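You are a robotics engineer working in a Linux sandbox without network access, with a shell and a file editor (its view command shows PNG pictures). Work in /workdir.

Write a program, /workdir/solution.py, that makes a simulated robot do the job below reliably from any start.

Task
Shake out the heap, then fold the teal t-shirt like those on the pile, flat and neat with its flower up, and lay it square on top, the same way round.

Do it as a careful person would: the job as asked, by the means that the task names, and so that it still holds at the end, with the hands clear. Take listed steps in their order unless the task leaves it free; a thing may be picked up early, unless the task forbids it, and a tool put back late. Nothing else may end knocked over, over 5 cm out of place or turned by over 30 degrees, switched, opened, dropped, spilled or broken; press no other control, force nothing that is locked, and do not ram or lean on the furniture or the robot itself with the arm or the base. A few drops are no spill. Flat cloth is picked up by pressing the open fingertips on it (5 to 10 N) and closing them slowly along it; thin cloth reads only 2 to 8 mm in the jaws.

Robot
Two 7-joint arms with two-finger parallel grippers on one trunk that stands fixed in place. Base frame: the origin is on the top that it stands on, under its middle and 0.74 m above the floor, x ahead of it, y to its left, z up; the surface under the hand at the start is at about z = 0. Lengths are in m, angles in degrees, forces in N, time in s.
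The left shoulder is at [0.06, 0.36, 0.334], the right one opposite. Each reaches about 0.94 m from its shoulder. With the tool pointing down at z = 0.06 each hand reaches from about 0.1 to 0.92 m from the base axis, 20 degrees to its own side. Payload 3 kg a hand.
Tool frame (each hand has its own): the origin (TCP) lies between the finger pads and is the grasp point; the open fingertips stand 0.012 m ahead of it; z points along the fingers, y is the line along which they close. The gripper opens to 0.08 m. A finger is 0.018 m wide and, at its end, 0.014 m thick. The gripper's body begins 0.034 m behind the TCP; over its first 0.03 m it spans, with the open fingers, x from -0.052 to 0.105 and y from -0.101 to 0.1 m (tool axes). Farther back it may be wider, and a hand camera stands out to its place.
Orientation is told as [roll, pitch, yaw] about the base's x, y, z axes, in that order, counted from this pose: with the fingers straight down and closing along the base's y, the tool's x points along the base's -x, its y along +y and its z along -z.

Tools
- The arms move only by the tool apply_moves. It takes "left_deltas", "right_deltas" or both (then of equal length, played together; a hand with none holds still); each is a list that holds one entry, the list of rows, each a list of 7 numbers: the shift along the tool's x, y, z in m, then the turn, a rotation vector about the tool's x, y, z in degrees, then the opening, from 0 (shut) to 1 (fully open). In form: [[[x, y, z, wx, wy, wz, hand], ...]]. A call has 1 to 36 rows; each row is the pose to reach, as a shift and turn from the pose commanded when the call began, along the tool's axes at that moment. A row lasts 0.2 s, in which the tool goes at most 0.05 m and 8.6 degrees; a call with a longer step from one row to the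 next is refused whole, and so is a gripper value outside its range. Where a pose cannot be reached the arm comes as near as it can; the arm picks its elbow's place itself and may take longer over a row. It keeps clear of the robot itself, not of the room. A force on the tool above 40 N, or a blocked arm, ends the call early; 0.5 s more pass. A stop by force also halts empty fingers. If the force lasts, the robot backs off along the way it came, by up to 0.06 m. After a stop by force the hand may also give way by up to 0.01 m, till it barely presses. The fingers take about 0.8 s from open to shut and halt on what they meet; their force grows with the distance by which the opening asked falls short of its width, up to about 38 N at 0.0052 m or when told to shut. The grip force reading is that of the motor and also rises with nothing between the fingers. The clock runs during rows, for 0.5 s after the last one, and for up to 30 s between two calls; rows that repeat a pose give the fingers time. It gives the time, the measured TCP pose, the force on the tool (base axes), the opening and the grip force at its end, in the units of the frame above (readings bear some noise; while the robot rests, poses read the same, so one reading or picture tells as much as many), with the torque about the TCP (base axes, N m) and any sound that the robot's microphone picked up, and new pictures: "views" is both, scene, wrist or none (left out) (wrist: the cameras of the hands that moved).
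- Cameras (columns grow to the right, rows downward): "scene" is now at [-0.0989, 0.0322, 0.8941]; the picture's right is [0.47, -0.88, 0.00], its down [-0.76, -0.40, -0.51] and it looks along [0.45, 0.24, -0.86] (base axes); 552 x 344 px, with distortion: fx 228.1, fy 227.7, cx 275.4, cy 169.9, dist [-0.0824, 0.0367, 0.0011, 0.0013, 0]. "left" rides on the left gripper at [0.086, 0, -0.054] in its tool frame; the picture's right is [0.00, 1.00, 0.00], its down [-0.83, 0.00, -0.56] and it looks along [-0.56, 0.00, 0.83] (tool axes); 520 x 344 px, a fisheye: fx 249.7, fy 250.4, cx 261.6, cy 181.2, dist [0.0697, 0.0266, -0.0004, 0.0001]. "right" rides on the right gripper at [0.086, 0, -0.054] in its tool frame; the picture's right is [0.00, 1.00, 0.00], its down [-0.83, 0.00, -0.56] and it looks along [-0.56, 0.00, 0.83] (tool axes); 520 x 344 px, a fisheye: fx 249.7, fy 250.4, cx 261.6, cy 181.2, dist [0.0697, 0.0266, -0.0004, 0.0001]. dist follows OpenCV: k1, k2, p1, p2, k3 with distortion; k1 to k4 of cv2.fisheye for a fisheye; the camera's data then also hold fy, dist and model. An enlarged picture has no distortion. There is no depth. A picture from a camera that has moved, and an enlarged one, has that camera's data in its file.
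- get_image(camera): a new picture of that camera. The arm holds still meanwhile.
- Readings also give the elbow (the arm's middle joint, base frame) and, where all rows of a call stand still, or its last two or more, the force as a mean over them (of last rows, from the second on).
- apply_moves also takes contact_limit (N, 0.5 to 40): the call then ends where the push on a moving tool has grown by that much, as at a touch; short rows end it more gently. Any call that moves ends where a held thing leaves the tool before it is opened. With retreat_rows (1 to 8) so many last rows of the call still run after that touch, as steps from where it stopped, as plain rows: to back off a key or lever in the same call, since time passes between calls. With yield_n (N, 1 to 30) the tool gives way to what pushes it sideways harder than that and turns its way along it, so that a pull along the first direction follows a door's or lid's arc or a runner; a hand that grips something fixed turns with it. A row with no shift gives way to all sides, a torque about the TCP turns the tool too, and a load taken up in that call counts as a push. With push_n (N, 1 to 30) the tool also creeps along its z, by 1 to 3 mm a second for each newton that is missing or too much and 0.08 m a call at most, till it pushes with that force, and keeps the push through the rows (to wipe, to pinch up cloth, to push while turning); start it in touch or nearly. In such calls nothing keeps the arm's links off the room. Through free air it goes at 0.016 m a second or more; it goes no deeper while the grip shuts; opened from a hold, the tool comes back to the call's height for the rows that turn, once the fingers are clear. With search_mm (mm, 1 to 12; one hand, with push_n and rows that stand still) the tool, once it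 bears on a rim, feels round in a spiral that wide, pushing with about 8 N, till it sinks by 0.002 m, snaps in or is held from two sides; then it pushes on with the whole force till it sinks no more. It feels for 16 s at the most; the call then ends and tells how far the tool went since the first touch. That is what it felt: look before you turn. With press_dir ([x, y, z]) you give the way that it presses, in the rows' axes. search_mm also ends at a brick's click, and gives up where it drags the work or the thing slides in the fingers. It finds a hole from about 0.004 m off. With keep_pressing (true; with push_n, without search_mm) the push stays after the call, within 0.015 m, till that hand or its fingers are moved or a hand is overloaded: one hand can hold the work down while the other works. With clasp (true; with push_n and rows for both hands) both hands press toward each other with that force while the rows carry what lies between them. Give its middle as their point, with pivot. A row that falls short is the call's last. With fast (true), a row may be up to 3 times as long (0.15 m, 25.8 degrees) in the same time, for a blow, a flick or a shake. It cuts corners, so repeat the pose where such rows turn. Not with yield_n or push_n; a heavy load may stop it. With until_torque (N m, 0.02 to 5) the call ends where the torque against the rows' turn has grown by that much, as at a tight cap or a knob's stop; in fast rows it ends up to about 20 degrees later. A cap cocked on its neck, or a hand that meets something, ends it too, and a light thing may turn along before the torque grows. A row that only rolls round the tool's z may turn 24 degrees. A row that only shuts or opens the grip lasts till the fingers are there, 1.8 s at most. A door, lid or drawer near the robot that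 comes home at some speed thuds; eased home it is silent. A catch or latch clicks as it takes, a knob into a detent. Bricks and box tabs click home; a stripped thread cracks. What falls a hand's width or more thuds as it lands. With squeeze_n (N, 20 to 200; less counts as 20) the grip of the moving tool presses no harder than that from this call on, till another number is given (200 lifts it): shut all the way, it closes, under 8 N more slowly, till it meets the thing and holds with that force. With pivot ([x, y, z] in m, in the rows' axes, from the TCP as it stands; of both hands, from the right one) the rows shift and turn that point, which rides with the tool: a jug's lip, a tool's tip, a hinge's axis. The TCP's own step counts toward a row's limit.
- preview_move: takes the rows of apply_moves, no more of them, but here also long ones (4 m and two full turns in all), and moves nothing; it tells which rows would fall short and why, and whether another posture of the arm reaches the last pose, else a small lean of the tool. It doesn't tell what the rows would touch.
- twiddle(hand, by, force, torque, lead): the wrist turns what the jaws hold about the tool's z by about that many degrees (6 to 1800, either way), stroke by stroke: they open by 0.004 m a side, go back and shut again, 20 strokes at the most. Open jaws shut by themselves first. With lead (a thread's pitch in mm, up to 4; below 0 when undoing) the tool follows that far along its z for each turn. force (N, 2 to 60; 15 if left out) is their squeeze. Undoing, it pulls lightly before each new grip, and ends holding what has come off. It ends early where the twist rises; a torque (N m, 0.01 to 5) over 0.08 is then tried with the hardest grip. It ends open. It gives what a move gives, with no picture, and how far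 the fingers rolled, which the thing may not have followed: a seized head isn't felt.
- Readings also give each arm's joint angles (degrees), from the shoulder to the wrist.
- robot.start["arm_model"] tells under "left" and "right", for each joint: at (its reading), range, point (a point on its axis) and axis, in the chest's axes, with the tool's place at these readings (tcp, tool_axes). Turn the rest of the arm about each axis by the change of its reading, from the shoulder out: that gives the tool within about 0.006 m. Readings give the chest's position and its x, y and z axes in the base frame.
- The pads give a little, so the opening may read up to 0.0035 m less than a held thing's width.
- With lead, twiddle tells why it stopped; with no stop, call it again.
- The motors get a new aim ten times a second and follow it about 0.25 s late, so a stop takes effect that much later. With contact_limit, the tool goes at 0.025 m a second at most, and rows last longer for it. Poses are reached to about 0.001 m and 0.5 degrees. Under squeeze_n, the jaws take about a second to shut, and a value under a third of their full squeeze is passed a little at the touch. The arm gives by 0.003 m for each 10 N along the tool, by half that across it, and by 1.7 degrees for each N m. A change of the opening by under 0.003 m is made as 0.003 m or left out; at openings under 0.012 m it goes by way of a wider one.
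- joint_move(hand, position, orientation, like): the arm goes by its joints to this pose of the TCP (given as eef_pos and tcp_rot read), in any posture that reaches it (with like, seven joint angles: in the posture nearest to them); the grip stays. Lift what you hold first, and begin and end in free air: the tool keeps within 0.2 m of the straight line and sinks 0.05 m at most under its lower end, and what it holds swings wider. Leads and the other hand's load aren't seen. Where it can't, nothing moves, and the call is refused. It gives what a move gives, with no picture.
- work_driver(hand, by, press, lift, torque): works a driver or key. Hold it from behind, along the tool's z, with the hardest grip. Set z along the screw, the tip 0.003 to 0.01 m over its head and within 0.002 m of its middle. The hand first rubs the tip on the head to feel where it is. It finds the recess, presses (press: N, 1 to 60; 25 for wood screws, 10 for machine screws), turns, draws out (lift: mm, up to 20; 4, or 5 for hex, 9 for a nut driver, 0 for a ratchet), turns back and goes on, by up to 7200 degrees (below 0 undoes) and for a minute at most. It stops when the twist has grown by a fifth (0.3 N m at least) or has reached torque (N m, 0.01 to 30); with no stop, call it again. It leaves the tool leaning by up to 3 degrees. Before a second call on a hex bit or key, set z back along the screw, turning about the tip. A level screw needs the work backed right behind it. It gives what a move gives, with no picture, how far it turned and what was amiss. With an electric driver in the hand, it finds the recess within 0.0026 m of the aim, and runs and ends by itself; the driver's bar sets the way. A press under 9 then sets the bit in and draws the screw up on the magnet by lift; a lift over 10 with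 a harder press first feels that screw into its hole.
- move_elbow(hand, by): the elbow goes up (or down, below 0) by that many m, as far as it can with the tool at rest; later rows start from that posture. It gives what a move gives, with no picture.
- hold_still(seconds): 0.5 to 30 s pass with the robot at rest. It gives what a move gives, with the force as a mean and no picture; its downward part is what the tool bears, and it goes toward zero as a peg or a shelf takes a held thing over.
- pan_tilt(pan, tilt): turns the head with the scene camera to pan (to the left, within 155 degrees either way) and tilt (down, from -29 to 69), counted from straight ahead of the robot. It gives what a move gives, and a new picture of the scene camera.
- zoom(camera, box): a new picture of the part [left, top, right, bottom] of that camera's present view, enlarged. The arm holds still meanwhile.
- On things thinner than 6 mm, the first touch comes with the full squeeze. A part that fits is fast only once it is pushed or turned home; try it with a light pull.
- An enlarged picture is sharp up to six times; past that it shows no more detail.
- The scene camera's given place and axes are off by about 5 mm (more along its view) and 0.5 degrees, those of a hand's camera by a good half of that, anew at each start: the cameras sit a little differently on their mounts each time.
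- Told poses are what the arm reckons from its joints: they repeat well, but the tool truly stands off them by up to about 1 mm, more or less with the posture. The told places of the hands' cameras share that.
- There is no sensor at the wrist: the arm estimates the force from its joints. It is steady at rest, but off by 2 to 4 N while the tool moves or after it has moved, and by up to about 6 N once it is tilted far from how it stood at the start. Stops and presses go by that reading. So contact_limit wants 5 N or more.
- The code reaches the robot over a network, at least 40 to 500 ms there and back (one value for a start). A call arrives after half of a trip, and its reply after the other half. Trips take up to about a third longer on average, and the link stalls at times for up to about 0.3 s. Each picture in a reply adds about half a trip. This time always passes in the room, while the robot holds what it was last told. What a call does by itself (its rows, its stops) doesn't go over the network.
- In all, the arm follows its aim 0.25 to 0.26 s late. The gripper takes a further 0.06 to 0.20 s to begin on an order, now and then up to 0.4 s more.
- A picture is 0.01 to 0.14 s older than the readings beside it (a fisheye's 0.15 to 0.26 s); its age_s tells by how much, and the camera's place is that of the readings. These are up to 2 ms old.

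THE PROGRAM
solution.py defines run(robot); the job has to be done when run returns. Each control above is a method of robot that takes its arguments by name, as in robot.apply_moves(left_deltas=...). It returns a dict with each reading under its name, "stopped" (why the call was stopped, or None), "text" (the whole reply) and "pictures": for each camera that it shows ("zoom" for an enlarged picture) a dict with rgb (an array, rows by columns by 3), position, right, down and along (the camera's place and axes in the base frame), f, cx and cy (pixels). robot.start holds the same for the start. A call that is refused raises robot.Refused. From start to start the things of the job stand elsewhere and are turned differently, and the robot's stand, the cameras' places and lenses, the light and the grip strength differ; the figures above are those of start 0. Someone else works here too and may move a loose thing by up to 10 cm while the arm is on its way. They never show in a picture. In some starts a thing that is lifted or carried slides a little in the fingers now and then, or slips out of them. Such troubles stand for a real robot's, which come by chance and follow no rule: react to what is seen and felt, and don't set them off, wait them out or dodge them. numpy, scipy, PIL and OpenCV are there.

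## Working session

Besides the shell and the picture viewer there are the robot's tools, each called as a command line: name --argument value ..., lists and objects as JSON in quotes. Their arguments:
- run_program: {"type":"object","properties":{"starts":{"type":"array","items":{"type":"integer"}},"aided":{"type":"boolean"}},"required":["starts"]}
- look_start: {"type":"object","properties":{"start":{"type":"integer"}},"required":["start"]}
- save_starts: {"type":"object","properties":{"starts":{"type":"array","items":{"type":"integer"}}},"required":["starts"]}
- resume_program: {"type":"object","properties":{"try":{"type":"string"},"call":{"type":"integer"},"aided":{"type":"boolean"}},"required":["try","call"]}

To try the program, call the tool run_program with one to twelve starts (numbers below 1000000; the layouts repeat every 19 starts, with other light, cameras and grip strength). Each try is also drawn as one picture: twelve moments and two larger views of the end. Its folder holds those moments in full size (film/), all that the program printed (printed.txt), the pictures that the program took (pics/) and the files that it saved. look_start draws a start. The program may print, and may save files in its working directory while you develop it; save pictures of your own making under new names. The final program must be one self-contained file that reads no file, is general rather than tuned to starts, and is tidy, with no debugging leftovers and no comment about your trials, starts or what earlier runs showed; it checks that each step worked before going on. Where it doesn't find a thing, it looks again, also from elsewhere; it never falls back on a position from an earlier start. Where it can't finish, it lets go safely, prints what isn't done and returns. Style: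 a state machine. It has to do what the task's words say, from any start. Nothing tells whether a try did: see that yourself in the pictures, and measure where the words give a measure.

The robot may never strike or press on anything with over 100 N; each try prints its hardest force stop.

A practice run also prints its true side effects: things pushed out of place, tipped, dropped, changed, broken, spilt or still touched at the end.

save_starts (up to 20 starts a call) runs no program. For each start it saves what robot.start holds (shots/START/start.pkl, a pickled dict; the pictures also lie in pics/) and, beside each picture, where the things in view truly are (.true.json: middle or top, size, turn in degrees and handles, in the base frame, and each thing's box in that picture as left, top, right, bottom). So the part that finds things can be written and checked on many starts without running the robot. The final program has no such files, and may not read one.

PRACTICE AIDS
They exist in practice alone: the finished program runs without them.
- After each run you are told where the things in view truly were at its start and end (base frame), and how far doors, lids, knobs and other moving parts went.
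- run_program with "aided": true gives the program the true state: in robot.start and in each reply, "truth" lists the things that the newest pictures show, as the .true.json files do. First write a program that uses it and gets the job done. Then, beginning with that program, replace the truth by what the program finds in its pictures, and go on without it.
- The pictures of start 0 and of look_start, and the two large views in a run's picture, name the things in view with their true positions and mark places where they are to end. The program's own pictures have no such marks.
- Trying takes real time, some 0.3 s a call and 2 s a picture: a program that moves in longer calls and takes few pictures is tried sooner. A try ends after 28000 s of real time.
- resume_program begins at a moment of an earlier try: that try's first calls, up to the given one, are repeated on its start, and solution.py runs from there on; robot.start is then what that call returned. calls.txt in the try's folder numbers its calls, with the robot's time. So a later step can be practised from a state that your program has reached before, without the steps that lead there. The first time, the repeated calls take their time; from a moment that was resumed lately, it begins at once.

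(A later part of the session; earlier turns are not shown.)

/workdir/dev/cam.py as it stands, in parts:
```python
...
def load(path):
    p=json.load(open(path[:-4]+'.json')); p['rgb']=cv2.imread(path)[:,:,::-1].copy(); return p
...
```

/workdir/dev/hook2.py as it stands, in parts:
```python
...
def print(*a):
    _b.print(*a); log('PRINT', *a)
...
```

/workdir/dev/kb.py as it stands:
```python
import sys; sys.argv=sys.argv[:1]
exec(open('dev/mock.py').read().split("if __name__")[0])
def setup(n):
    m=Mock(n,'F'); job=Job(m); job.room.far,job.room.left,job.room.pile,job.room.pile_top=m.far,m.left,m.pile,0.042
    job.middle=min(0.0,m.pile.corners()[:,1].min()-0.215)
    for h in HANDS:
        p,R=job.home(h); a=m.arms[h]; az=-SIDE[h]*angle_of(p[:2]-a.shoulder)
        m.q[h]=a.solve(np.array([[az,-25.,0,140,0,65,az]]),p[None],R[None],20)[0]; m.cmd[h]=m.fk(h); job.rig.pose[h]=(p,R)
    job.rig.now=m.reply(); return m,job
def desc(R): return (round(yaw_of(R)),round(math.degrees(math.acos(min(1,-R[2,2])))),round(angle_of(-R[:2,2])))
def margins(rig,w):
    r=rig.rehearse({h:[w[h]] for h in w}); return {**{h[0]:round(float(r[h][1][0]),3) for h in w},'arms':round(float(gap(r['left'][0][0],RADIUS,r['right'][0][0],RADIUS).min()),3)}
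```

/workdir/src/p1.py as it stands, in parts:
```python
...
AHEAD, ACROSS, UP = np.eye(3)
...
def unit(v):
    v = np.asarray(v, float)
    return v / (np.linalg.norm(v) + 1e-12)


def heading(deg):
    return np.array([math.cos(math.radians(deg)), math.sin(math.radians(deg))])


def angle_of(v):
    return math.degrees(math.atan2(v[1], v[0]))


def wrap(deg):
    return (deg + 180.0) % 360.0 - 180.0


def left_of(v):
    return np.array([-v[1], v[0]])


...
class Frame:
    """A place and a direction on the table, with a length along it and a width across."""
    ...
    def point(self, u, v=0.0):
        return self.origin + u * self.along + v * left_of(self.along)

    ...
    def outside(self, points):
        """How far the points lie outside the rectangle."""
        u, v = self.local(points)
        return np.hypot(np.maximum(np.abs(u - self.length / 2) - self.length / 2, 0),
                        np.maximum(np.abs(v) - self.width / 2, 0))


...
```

View /workdir/pics/m.png

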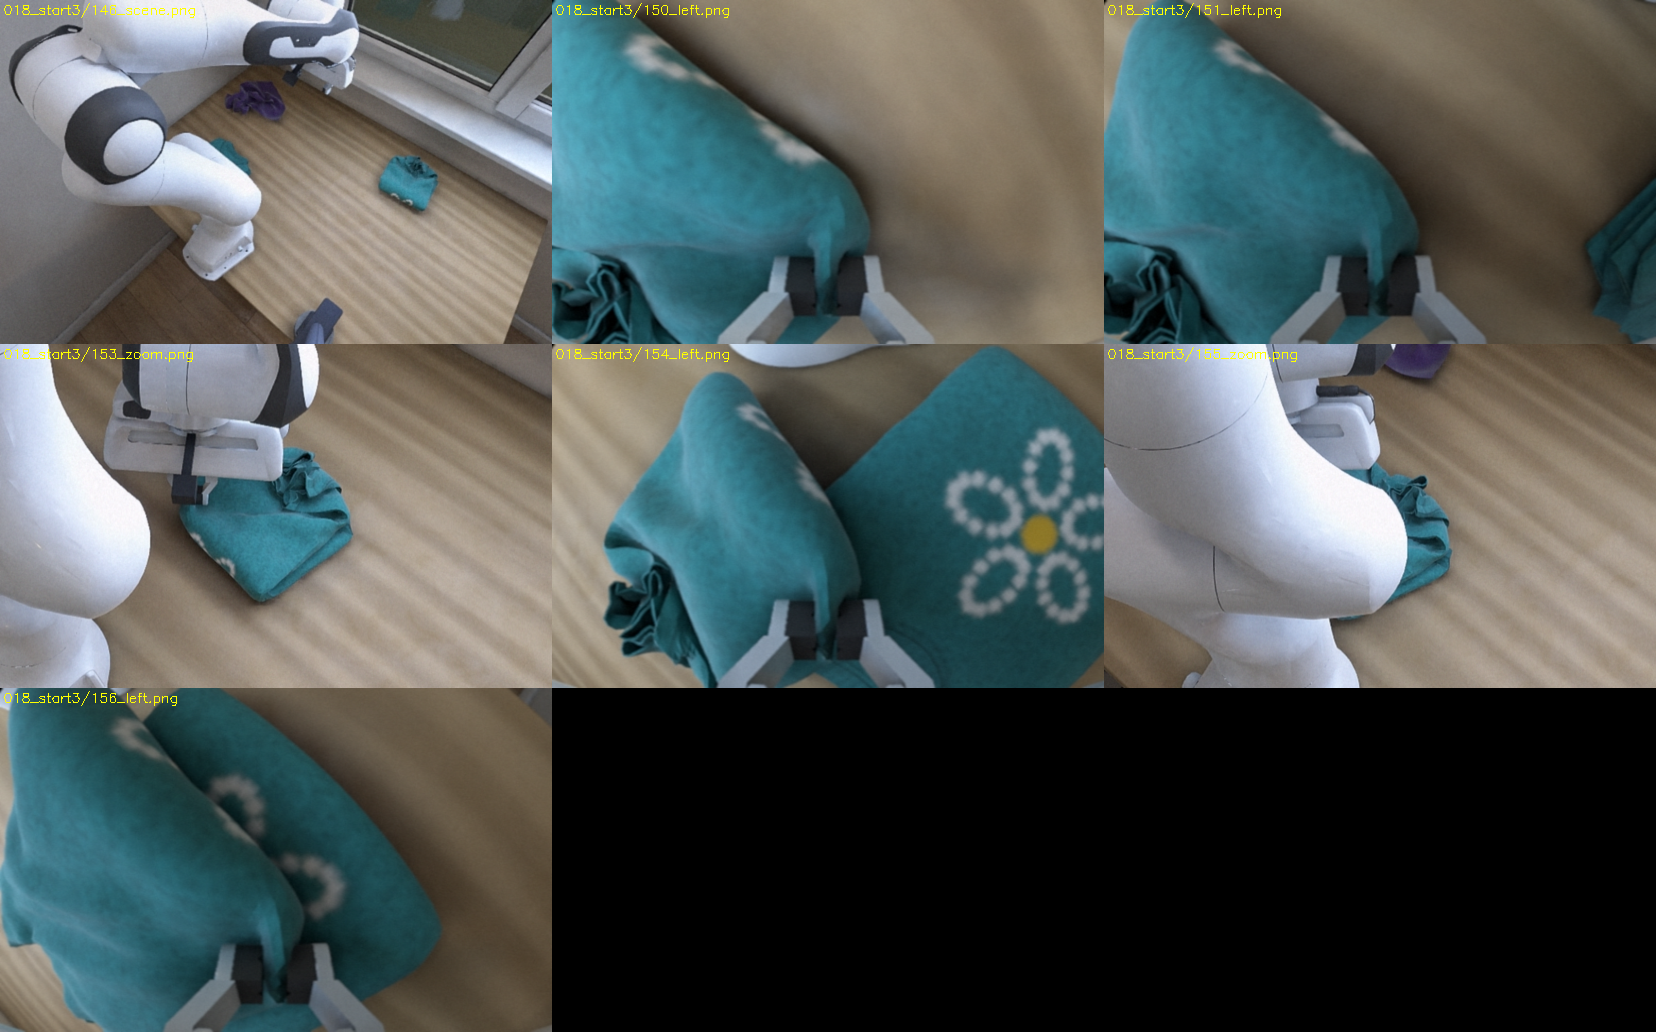

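```bash
cd /workdir; ls runs/018_start3/film; grep TRUE runs/018_start3/log.txt | cut -c1-260
```

```text
00_197s.png
01_197s.png
02_202s.png
03_202s.png
04_202s.png
05_202s.png
06_213s.png
07_213s.png
08_213s.png
09_213s.png
10_222s.png
11_222s.png
#1 TRUE {"corners":[[0.485,0.09,0.016],[0.502,-0.067,0.023],[0.643,-0.059,0.011],[0.636,0.106,0.003]],"top_z":0.063,"own_corners":[[0.617,-0.005,0.043],[0.638,0.042,0.055],[0.538,0.077,0.024],[0.531,-0.03,0.013]],"lies_open":0.2,"neck":[0.645,0.017,0.002]}
#5 TRUE {"corners":[[0.489,0.076,0.004],[0.501,-0.067,0.023],[0.642,-0.057,0.011],[0.634,0.107,0.003]],"top_z":0.062,"own_corners":[[0.616,-0.001,0.045],[0.637,0.045,0.055],[0.533,0.076,0.009],[0.53,-0.029,0.014]],"lies_open":0.2,"neck":[0.643,0.019,0.001]}
#6 TRUE {"corners":[[0.265,0.22,0.024],[0.403,0.192,0.011],[0.441,0.352,0.003],[0.292,0.363,0.021]],"top_z":0.062,"own_corners":[[0.394,0.254,0.045],[0.426,0.292,0.055],[0.333,0.352,0.017],[0.303,0.25,0.014]],"lies_open":0.2,"neck":[0.425,0.264,0.001]}
#7 TRUE {"corners":[[0.265,0.22,0.024],[0.403,0.192,0.011],[0.441,0.352,0.003],[0.292,0.363,0.021]],"top_z":0.062,"own_corners":[[0.394,0.253,0.045],[0.426,0.292,0.055],[0.333,0.352,0.017],[0.303,0.25,0.014]],"lies_open":0.2,"neck":[0.425,0.264,0.001]}
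#8 TRUE {"corners":[[0.156,0.372,0.026],[0.292,0.332,0.004],[0.332,0.486,0.001],[0.203,0.5,0.068]],"top_z":0.083,"own_corners":[[0.303,0.389,0.055],[0.337,0.422,0.052],[0.246,0.485,0.058],[0.196,0.398,0.016]],"lies_open":0.19,"neck":[0.317,0.398,0.002]}
#9 TRUE {"corners":[[0.156,0.372,0.026],[0.292,0.332,0.004],[0.332,0.486,0.001],[0.203,0.5,0.068]],"top_z":0.083,"own_corners":[[0.302,0.389,0.055],[0.337,0.422,0.053],[0.246,0.485,0.058],[0.196,0.398,0.016]],"lies_open":0.19,"neck":[0.317,0.398,0.002]}
#10 TRUE {"corners":[[0.071,0.488,0.053],[0.287,0.432,0.002],[0.326,0.59,0.038],[0.1,0.627,0.052]],"top_z":0.085,"own_corners":[[0.287,0.432,0.002],[0.302,0.55,0.013],[0.147,0.616,0.052],[0.11,0.505,0.054]],"lies_open":0.28,"neck":[0.231,0.497,0.043]}
```

View /workdir/runs/018_start3/film.png

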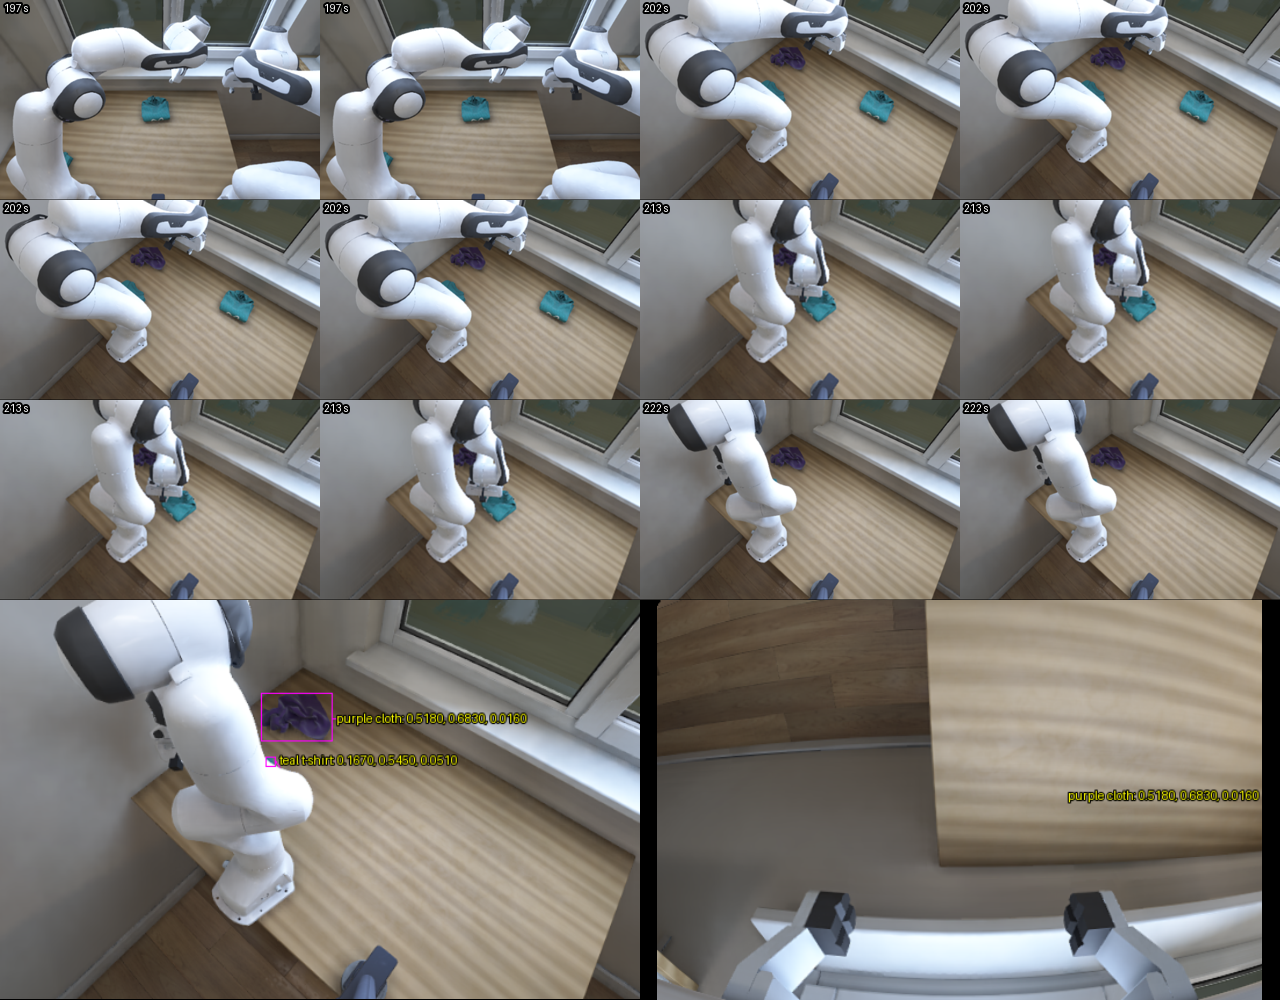

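```bash
cd /workdir; cat > dev/k4.py <<'EOF'
exec(open('dev/kb.py').read())
def path(packet,target,gu,gv,ka,kb,n=16):
    r=math.hypot(packet.length/2-gu,gv); ell=r+(packet.length**2+packet.width**2)/12/r
    ends=[]
    for f in (packet,target):
        g=f.point(gu,gv); d=unit(g-f.point(packet.length/2)); ends.append((g-ell*d,d))
    (a,da),(b,db)=ends; D=np.linalg.norm(b-a)
    P=np.array([a,a+ka*D*da,b-kb*D*db,b]); s=np.linspace(0,1,n+1)[:,None]
    p=np.hstack([(1-s)**3,3*s*(1-s)**2,3*s*s*(1-s),s**3])@P
    t=np.hstack([(1-s)**2,2*s*(1-s),s*s])@np.diff(P,axis=0); t/=np.linalg.norm(t,axis=1)[:,None]
    g=p+ell*t; fr=[]
    for gi,ti in zip(g,t):
        al=heading(angle_of(packet.along)+angle_of(ti)-angle_of(da)); fr.append(Frame(gi-gu*al-gv*left_of(al),al,packet.length,packet.width))
    steer=[wrap(angle_of(g[i+1]-g[i])-angle_of(t[i]+t[i+1])) for i in range(n)]
    return g,fr,steer
import glob
for n in range(19):
    m,job=setup(n); pile=m.pile
    packet=Frame(np.array([m.far-0.33,job.middle]),AHEAD[:2],0.22,0.182); target=Frame(pile.point(-0.004),pile.along,0.22,0.182)
    pur=[t for k in (n,n+19) for f in glob.glob(f'shots/{k}/pics/*.true.json') for t in json.load(open(f))['things'] if t['name'].startswith('purple')]
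    pc=np.array(pur[0]['centre'][:2]) if pur else np.array([9,9.])
    s='%2d %s %4d pur %s'%(n,np.round(pile.point(.106),2),angle_of(pile.along),np.round(pc,2))
    for gv in (0.073,0.05,0.025,0.0):
        best=None
        for ka,kb in itertools.product((0.2,0.3,0.4,0.5),repeat=2):
            g,fr,st=path(packet,target,0.016,gv,ka,kb); cl=min(f.outside(np.array([0.06,0.36])) for f in fr); ms=np.abs(st).max()
            c=ms+1000*max(0,0.095-cl)
            if best is None or c<best[0]: best=c,cl,ms,min(f.outside(pc) for f in fr)
        s+=' | %.3f %2d %.2f'%best[1:]
    print(s)
EOF
OMP_NUM_THREADS=1 python3 dev/k4.py 2>&1 | cut -c1-260
```

```text
 0 [0.16 0.56]  -17 pur [0.52 0.68] | 0.065 14 0.22 | 0.103 24 0.21 | 0.132 35 0.20 | 0.132 47 0.15
 1 [0.25 0.51]  -12 pur [0.52 0.68] | 0.107 23 0.18 | 0.107 33 0.18 | 0.107 45 0.16 | 0.107 56 0.10
 2 [0.23 0.52]    6 pur [0.52 0.68] | 0.087 32 0.16 | 0.087 41 0.15 | 0.087 51 0.13 | 0.087 60 0.07
 3 [0.18 0.56]  -10 pur [0.52 0.68] | 0.092 18 0.20 | 0.122 28 0.19 | 0.123 40 0.18 | 0.123 52 0.12
 4 [0.12 0.57]  -10 pur [0.42 0.68] | 0.048 22 0.16 | 0.100 36 0.15 | 0.120 44 0.14 | 0.122 54 0.09
 5 [0.26 0.55]   14 pur [0.52 0.68] | 0.139 39 0.10 | 0.139 46 0.08 | 0.139 55 0.05 | 0.139 64 0.01
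 6 [0.19 0.17]   -7 pur [9. 9.] | 0.096  4 12.33 | 0.096 19 12.33 | 0.096 36 12.31 | 0.096 52 12.28
 7 [0.2  0.15]   18 pur [9. 9.] | 0.154 33 12.28 | 0.154 42 12.27 | 0.138 52 12.26 | 0.120 62 12.21
 8 [0.18 0.57]    4 pur [0.42 0.68] | 0.110 36 0.10 | 0.110 44 0.09 | 0.110 53 0.05 | 0.110 62 0.00
 9 [0.22 0.2 ]  -16 pur [9. 9.] | 0.096  7 12.30 | 0.096 18 12.30 | 0.096 36 12.29 | 0.096 50 12.25
10 [0.22 0.14]  -20 pur [9. 9.] | 0.127 12 12.35 | 0.127 16 12.35 | 0.127 34 12.34 | 0.127 49 12.30
11 [0.25 0.52]   -7 pur [0.52 0.68] | 0.107 26 0.17 | 0.107 36 0.16 | 0.107 48 0.15 | 0.107 59 0.08
12 [0.25 0.17]    6 pur [9. 9.] | 0.130 26 12.27 | 0.130 39 12.26 | 0.130 52 12.25 | 0.130 62 12.21
13 [0.18 0.56]   -5 pur [0.52 0.68] | 0.103 21 0.18 | 0.121 31 0.17 | 0.121 42 0.16 | 0.121 54 0.09
14 [0.23 0.15]   -1 pur [9. 9.] | 0.133 14 12.31 | 0.133 29 12.30 | 0.133 45 12.28 | 0.133 57 12.22
15 [0.11 0.57]  -31 pur [0.42 0.68] | 0.000 12 0.19 | 0.021 23 0.19 | 0.085 41 0.19 | 0.116 48 0.14
16 [0.22 0.12]   -6 pur [9. 9.] | 0.147  9 12.35 | 0.147 24 12.34 | 0.147 41 12.32 | 0.147 55 12.28
17 [0.16 0.57]   -8 pur [0.42 0.68] | 0.094 31 0.13 | 0.129 37 0.12 | 0.130 48 0.10 | 0.130 58 0.05
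18 [0.25 0.51]  -17 pur [0.52 0.68] | 0.109 22 0.18 | 0.114 31 0.18 | 0.114 42 0.17 | 0.114 55 0.12
```

```bash
cd /workdir; ls; ls dev src; wc -l src/*.py; cat src/p1.py
```

```text
dev
log.txt
pics
runs
shots
solution.py
src
start0
tools_summ.py
dev:
balls.py
base.py
build.py
cam.py
core.py
e1.py
e2.py
e3.py
e4.py
e5.py
e6.py
e7.py
e8.py
e9.py
hook.py
hook2.py
k1.py
k2.py
k3.py
k4.py
kb.py
kin.py
last.sh
mock.py
model.py
mont.py
r1.py
r2.py
r3.py
r4.py
r5.py
rb.py
show.sh
t_arm.py
t_mask.py
t_table.py
tv.py
x.py

src:
p1.py
p2.py
p3.py
  377 src/p1.py
  279 src/p2.py
  652 src/p3.py
 1308 total
"""Shakes out a heaped t-shirt, folds it like those on the pile and lays it on top of them.

The heap is lifted and passed from hand to hand by its lowest tip until it hangs by two corners.
It is then spread by those, by its sleeves and by its hem, so that it lies flat and face down.
Both sides are folded in, the hem is folded up to the collar, and the packet is carried by its
fold and laid on the pile with the flower up. Lengths are in m, angles in degrees.
"""

import itertools
import math
from dataclasses import dataclass
from functools import partial

import cv2
import numpy as np
from scipy.spatial.transform import Rotation

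HANDS = ("left", "right")
SIDE = {"left": 1.0, "right": -1.0}
OTHER = {"left": "right", "right": "left"}
AHEAD, ACROSS, UP = np.eye(3)
TOOL_DOWN = np.diag([-1.0, 1.0, -1.0])
JAW = 0.08
FINGERTIP = 0.012
HAND_CAMERA = np.array([0.086, 0.0, -0.054])


class Trouble(Exception):
    """A step did not work out."""


# ---------------------------------------------------------------- geometry

def unit(v):
    v = np.asarray(v, float)
    return v / (np.linalg.norm(v) + 1e-12)


def heading(deg):
    return np.array([math.cos(math.radians(deg)), math.sin(math.radians(deg))])


def angle_of(v):
    return math.degrees(math.atan2(v[1], v[0]))


def wrap(deg):
    return (deg + 180.0) % 360.0 - 180.0


def left_of(v):
    return np.array([-v[1], v[0]])


def at(xy, z):
    return np.array([xy[0], xy[1], z], float)


def turn(axis, deg):
    return Rotation.from_rotvec(unit(axis) * math.radians(deg)).as_matrix()


def down(yaw=0.0, tilt=0.0):
    """Fingers down, closing across the heading yaw; a tilt points them toward the camera's side."""
    return turn(UP, yaw) @ TOOL_DOWN @ turn(ACROSS, tilt)


def leaning(yaw, lean):
    """Fingers down, the wrist leaning over by the level vector lean."""
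    return turn(at(left_of(lean), 0.0), np.linalg.norm(lean)) @ down(yaw)


def level(azimuth, rise):
    """Fingers about level and side by side, the camera on top."""
    z = at(heading(azimuth) * math.cos(math.radians(rise)), math.sin(math.radians(rise)))
    y = unit(np.cross(z, UP))
    return np.column_stack([np.cross(y, z), y, z])


def yaw_of(axes):
    return wrap(angle_of(axes[:, 1]) - 90.0)


def tip_height(axes):
    """How high the grasp point stands when the fingertips touch."""
    return -FINGERTIP * axes[2, 2] + 0.009 * abs(axes[2, 0])


@dataclass
class Frame:
    """A place and a direction on the table, with a length along it and a width across."""

    origin: np.ndarray
    along: np.ndarray
    length: float = 0.0
    width: float = 0.0

    def point(self, u, v=0.0):
        return self.origin + u * self.along + v * left_of(self.along)

    def local(self, points):
        d = np.asarray(points)[..., :2] - self.origin
        return d @ self.along, d @ left_of(self.along)

    def corners(self, margin=0.0):
        half = self.width / 2 + margin
        ends = -margin, self.length + margin
        return np.array([self.point(ends[i], s * half) for i, s in ((0, 1), (0, -1), (1, -1), (1, 1))])

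    def outside(self, points):
        """How far the points lie outside the rectangle."""
        u, v = self.local(points)
        return np.hypot(np.maximum(np.abs(u - self.length / 2) - self.length / 2, 0),
                        np.maximum(np.abs(v) - self.width / 2, 0))


# ---------------------------------------------------------------- cameras

def project(pic, points):
    d = np.asarray(points, float) - pic["position"]
    x, y, z = d @ pic["right"], d @ pic["down"], d @ pic["along"]
    k = pic.get("dist")
    if pic.get("model") == "fisheye":
        r = np.hypot(x, y) + 1e-12
        a = np.arctan2(r, z)
        a2 = np.minimum(a * a, 3.0)
        s = a * (1 + a2 * (k[0] + a2 * (k[1] + a2 * (k[2] + a2 * k[3])))) / r
        u, v = x * s, y * s
    else:
        z = np.maximum(z, 1e-3)
        u, v = x / z, y / z
        if k is not None:
            r2 = np.minimum(u * u + v * v, 2.5)
            s = 1 + r2 * (k[0] + r2 * (k[1] + r2 * k[4]))
            u, v = (u * s + 2 * k[2] * u * v + k[3] * (r2 + 2 * u * u),
                    v * s + k[2] * (r2 + 2 * v * v) + 2 * k[3] * u * v)
    return np.stack([pic["f"] * u + pic["cx"], pic.get("fy", pic["f"]) * v + pic["cy"]], -1)


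def rays(pic, pixels):
    pixels = np.asarray(pixels, float).reshape(-1, 1, 2)
    lens = np.array([[pic["f"], 0, pic["cx"]], [0, pic.get("fy", pic["f"]), pic["cy"]], [0, 0, 1.0]])
    k = None if pic.get("dist") is None else np.asarray(pic["dist"], float)
    undo = cv2.fisheye.undistortPoints if pic.get("model") == "fisheye" else cv2.undistortPoints
    n = undo(pixels, lens, k).reshape(-1, 2)
    d = n[:, :1] * pic["right"] + n[:, 1:] * pic["down"] + pic["along"]
    return d / np.linalg.norm(d, axis=1, keepdims=True)


def on_plane(pic, pixels, point, normal=UP):
    d = rays(pic, pixels)
    return pic["position"] + d * (((point - pic["position"]) @ normal) / (d @ normal))[:, None]


def crossing(origins, directions):
    """The point nearest to some rays, and by how much the worst of them misses it."""
    across = [np.eye(3) - np.outer(d, d) for d in directions]
    p = np.linalg.solve(sum(across) + 1e-9 * np.eye(3), sum(a @ o for a, o in zip(across, origins)))
    return p, max(np.linalg.norm(a @ (p - o)) for a, o in zip(across, origins))


def sample(image, pixels):
    u, v = np.rint(pixels[..., 0]).astype(int), np.rint(pixels[..., 1]).astype(int)
    inside = (u >= 0) & (v >= 0) & (u < image.shape[1]) & (v < image.shape[0])
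    return np.where(inside, image[v.clip(0, image.shape[0] - 1), u.clip(0, image.shape[1] - 1)], 0)


def disc(radius):
    return cv2.getStructuringElement(cv2.MORPH_ELLIPSE, (2 * radius + 1,) * 2)


def teal(rgb):
    r, g, b = cv2.split(cv2.GaussianBlur(rgb.astype(np.float32), (0, 0), 0.8))
    cyan = np.minimum(g, b)
    mask = (r < 0.72 * g - 2) & (r < 0.78 * b - 2) & (b < 1.5 * g) & (g < 1.5 * b)
    mask |= (cyan > 240) & (r < cyan - 30)
    return cv2.morphologyEx(mask.astype(np.uint8), cv2.MORPH_OPEN, np.ones((2, 2), np.uint8))


def outlines(mask):
    mask = cv2.morphologyEx(mask, cv2.MORPH_CLOSE, disc(2))
    found, _ = cv2.findContours(mask, cv2.RETR_EXTERNAL, cv2.CHAIN_APPROX_NONE)
    return sorted((c[:, 0] for c in found), key=lambda c: -cv2.contourArea(c))


def filled(outline, shape):
    return cv2.fillPoly(np.zeros(shape[:2], np.uint8), [outline], 1)


def printed(pic, outline):
    """The pixels inside an outline that are much redder than the cloth: the flower."""
    inside = cv2.erode(filled(outline, pic["rgb"].shape), disc(3)) > 0
    red, green = (pic["rgb"][..., i].astype(np.float32) for i in (0, 1))
    if not inside.any():
        return np.zeros((0, 2))
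    bright = red > max(1.7 * np.median(red[inside]), 0.6 * np.median(green[inside]))
    return np.argwhere(inside & bright & (red > 0.75 * green))[:, ::-1].astype(float)


# ---------------------------------------------------------------- the table and what lies on it

def table_edges(views):
    """The far and the left edge of the top, each None if unseen: the lines where its warm colour ends."""
    xs, ys = np.arange(0.2, 1.2, 0.005), np.arange(-0.35, 1.2, 0.005)
    grid = np.stack(np.meshgrid(xs, ys, [0.0], indexing="ij"), -1)[:, :, 0]
    middle = np.ix_(xs < 0.55, ys < 0.3)
    drops = np.zeros((2, len(xs), len(ys)))
    for pic in views:
        colour = np.log(cv2.GaussianBlur(pic["rgb"].astype(np.float32), (0, 0), 0.8) + 4)
        pixels = project(pic, grid)
        seen = sample(np.ones(colour.shape[:2]), pixels) > 0
        warmth = sample(colour[..., 0] + colour[..., 1] - 2 * colour[..., 2], pixels)
        if seen[middle].mean() < 0.3:
            continue
        wood = np.median(warmth[middle][seen[middle]])
        for axis in (0, 1):
            before, after = (np.mean([np.roll(warmth, s * k, axis) for k in (1, 2, 3, 4)], 0) for s in (1, -1))
            valid = np.roll(seen, 4, axis) & np.roll(seen, -4, axis) & (before > wood - 0.25)
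            drops[axis] = np.maximum(drops[axis], np.clip(before - after - 0.1, 0, 0.2) * valid)

    def strongest(drop, places):
        score = np.convolve(drop, [1, 2, 3, 2, 1], "same") * (places > 0.45) * (places < 1.15)
        return float(places[np.argmax(score)]) if score.max() > 0.18 else None

    far = strongest(drops[0][:, ys < 0.35].mean(1), xs)
    return far, far and strongest(drops[1][xs < far].mean(0), ys)


class Patch:
    """A piece of teal cloth that lies at about the height z, as one picture shows it."""

    def __init__(self, pic, outline, z):
        self.pic, self.z = pic, z
        self.edge = on_plane(pic, outline, z * UP)[:, :2]
        moments = cv2.moments(self.edge.astype(np.float32))
        self.area = moments["m00"]
        self.centre = np.array([moments["m10"], moments["m01"]]) / max(self.area, 1e-9)
        self.mask = filled(outline, pic["rgb"].shape)
        self.whole = bool((outline > 1).all() and (outline < np.array(self.mask.shape[::-1]) - 2).all())
        self.flower_pixels = printed(pic, outline)
        self.flower_area = self.area * len(self.flower_pixels) / self.mask.sum()

    def flower(self):
        """The middle of the flower, if all of it shows."""
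        if self.flower_area < 0.0008:
            return None
        return on_plane(self.pic, self.flower_pixels, self.z * UP)[:, :2].mean(0)

    def covers(self, points):
        points = np.asarray(points)
        return sample(self.mask, project(self.pic, np.insert(points, 2, self.z, axis=-1))) > 0

    def inward(self, point, reach=0.05):
        """The direction from a point of the edge into the cloth."""
        grid = np.mgrid[-1:1.01:0.1, -1:1.01:0.1].reshape(2, -1).T * reach
        grid = grid[np.hypot(*grid.T) <= reach]
        inside = grid[self.covers(point + grid)]
        return unit(inside.mean(0) if len(inside) else self.centre - point)

    def thickest(self):
        """The point that lies farthest from the edge."""
        depth = cv2.distanceTransform(self.mask, cv2.DIST_L2, 3)
        return on_plane(self.pic, np.unravel_index(np.argmax(depth), depth.shape)[::-1], self.z * UP)[0, :2]

    def box(self, toward):
        """The smallest rectangle round the cloth, along the side nearest to the direction toward."""
        angle = cv2.minAreaRect(self.edge.astype(np.float32))[2]
        along = max((heading(angle + k) for k in (0, 90, 180, 270)), key=lambda d: d @ toward)
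        u, v = self.edge @ along, self.edge @ left_of(along)
        return Frame(u.min() * along + (v.min() + v.max()) / 2 * left_of(along), along, np.ptp(u), np.ptp(v))

    def sides(self, frame, u):
        """Where the cloth ends on the right and on the left at u along the frame."""
        us, vs = frame.local(self.edge)
        near = vs[np.abs(us - u) < 0.005]
        return (near.min(), near.max()) if len(near) else (0.0, 0.0)

    def end(self, frame, v):
        """Where the cloth begins along the frame at v across it."""
        us, vs = frame.local(self.edge)
        near = us[np.abs(vs - v) < 0.005]
        return near.min() if len(near) else np.nan


def patches(pic, z, bounds, skip=None):
    """The pieces of teal cloth within the bounds, the largest first; skip is a rectangle to leave out."""
    mask = teal(pic["rgb"])
    where = np.argwhere(mask)
    if len(where):
        place = on_plane(pic, where[:, ::-1], z * UP)
        wrong = (bounds.outside(place) > 0) | ((place - pic["position"]) @ pic["along"] < 0)
        if skip is not None:
            wrong |= skip.outside(place) < 0.02
        mask[tuple(where[wrong].T)] = 0
    found = [Patch(pic, c, z) for c in outlines(mask)[:5] if cv2.contourArea(c) > 20]
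    return sorted((p for p in found if p.area > 0.001), key=lambda p: -p.area)


def as_folded(patch):
    """The frame of a folded shirt from its fold to its collar, if the patch is one with its flower up."""
    flower = patch.flower()
    if flower is None or not patch.whole:
        return None
    box = patch.box(AHEAD[:2])
    box = patch.box(box.point(box.length / 2) - flower)
    square = patch.area > 0.84 * box.length * box.width
    sized = 0.17 < box.length < 0.28 and 0.13 < box.width < 0.24
    return box if square and sized and abs(box.local(flower)[1]) < 0.025 else None


def as_body(patch, toward, reach):
    """The frame of a shirt from the middle of its hem, if it lies open for so far that way from the hem."""
    frame = Frame(patch.centre, unit(toward))
    steps = np.arange(0.05, reach, 0.01)
    for _ in range(3):
        hem = np.array([patch.end(frame, v) for v in np.arange(-0.1, 0.101, 0.02)])
        if np.isnan(hem).any():
            return None
        frame.origin = frame.point(np.median(hem))
        sides = np.array([patch.sides(frame, u) for u in steps])
        slope, offset = np.polyfit(steps, sides.mean(1), 1)
        frame = Frame(frame.point(0, offset), unit(frame.along + np.clip(slope, -0.3, 0.3) * left_of(frame.along)))
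    widths = sides[:, 1] - sides[:, 0]
    frame.width, frame.length = np.median(widths), frame.local(patch.edge)[0].max()
    straight = np.abs(hem - np.polyval(np.polyfit(range(len(hem)), hem, 1), range(len(hem)))).max() < 0.015
    even = 0.25 < widths.min() and widths.max() < 0.36 and np.ptp(widths) < 0.06
    return frame if straight and even and np.ptp(hem) < 0.06 else None


# ---------------------------------------------------------------- hanging cloth

def hanging_outline(pic, grip):
    """The outline of the teal patch that lies most along the plumb line under the grip."""
    plumb = project(pic, grip - np.linspace(0.03, 0.4, 38)[:, None] * UP)
    best, most = None, 0
    for c in outlines(teal(pic["rgb"]))[:4]:
        if cv2.contourArea(c) > 400:
            score = sample(cv2.dilate(filled(c, pic["rgb"].shape), disc(12)), plumb).sum()
            if score > most:
                best, most = c, score
    return best


def low_tips(pic, outline, grip):
    """Rays to the downward tips of a hanging outline, the lowest first."""
    z = on_plane(pic, outline, grip, unit((grip - pic["position"]) * [1, 1, 0]))[:, 2]
    around = np.min([np.roll(z, k) for k in range(-18, 19)], axis=0)
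    tips = [i for i in np.argsort(z) if z[i] <= around[i] and z[i] < z.min() + 0.06]
    return [rays(pic, outline[(np.abs(outline - outline[i]).max(1) < 12) & (z < z[i] + 0.002)].mean(0))[0]
            for i in tips[:4]]


def lowest_tip(scene, a, b, grip):
    """The middle of the cloth just over the lowest tip that hangs from the grip, from two hand views."""
    edges = [hanging_outline(p, grip) for p in (scene, a, b)]
    if any(e is None for e in edges):
        return None
    masks = [filled(e, p["rgb"].shape) for e, p in zip(edges, (scene, a, b))]
    loose = cv2.dilate(masks[0], disc(10))
    found = []
    for i, ray_a in enumerate(low_tips(a, edges[1], grip)):
        for j, ray_b in enumerate(low_tips(b, edges[2], grip)):
            p, gap = crossing([a["position"], b["position"]], [ray_a, ray_b])
            off = np.linalg.norm((p - grip)[:2])
            unseen = 1 - sample(loose, project(scene, p))
            if gap < 0.012 and off < 0.16:
                found.append((p[2] + 4 * gap + 0.004 * (i + j) + max(0, off - 0.1) + 0.03 * unseen, p))
    if not found:
        return None
    tip = middle = min(found, key=lambda f: f[0])[1]
    grid = np.mgrid[-0.03:0.0301:0.002, -0.03:0.0301:0.002].reshape(2, -1).T
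    grid = grid[np.hypot(*grid.T) < 0.03]
    for rise in (0.008, 0.015, 0.022):
        cut = np.column_stack([middle[:2] + grid * (0.4 + 25 * rise), np.full(len(grid), tip[2] + rise)])
        inside = (sample(masks[1], project(a, cut)) > 0) & (sample(masks[2], project(b, cut)) > 0)
        middle = cut[inside].mean(0) if inside.any() else at(middle, tip[2] + rise)
    return middle
```

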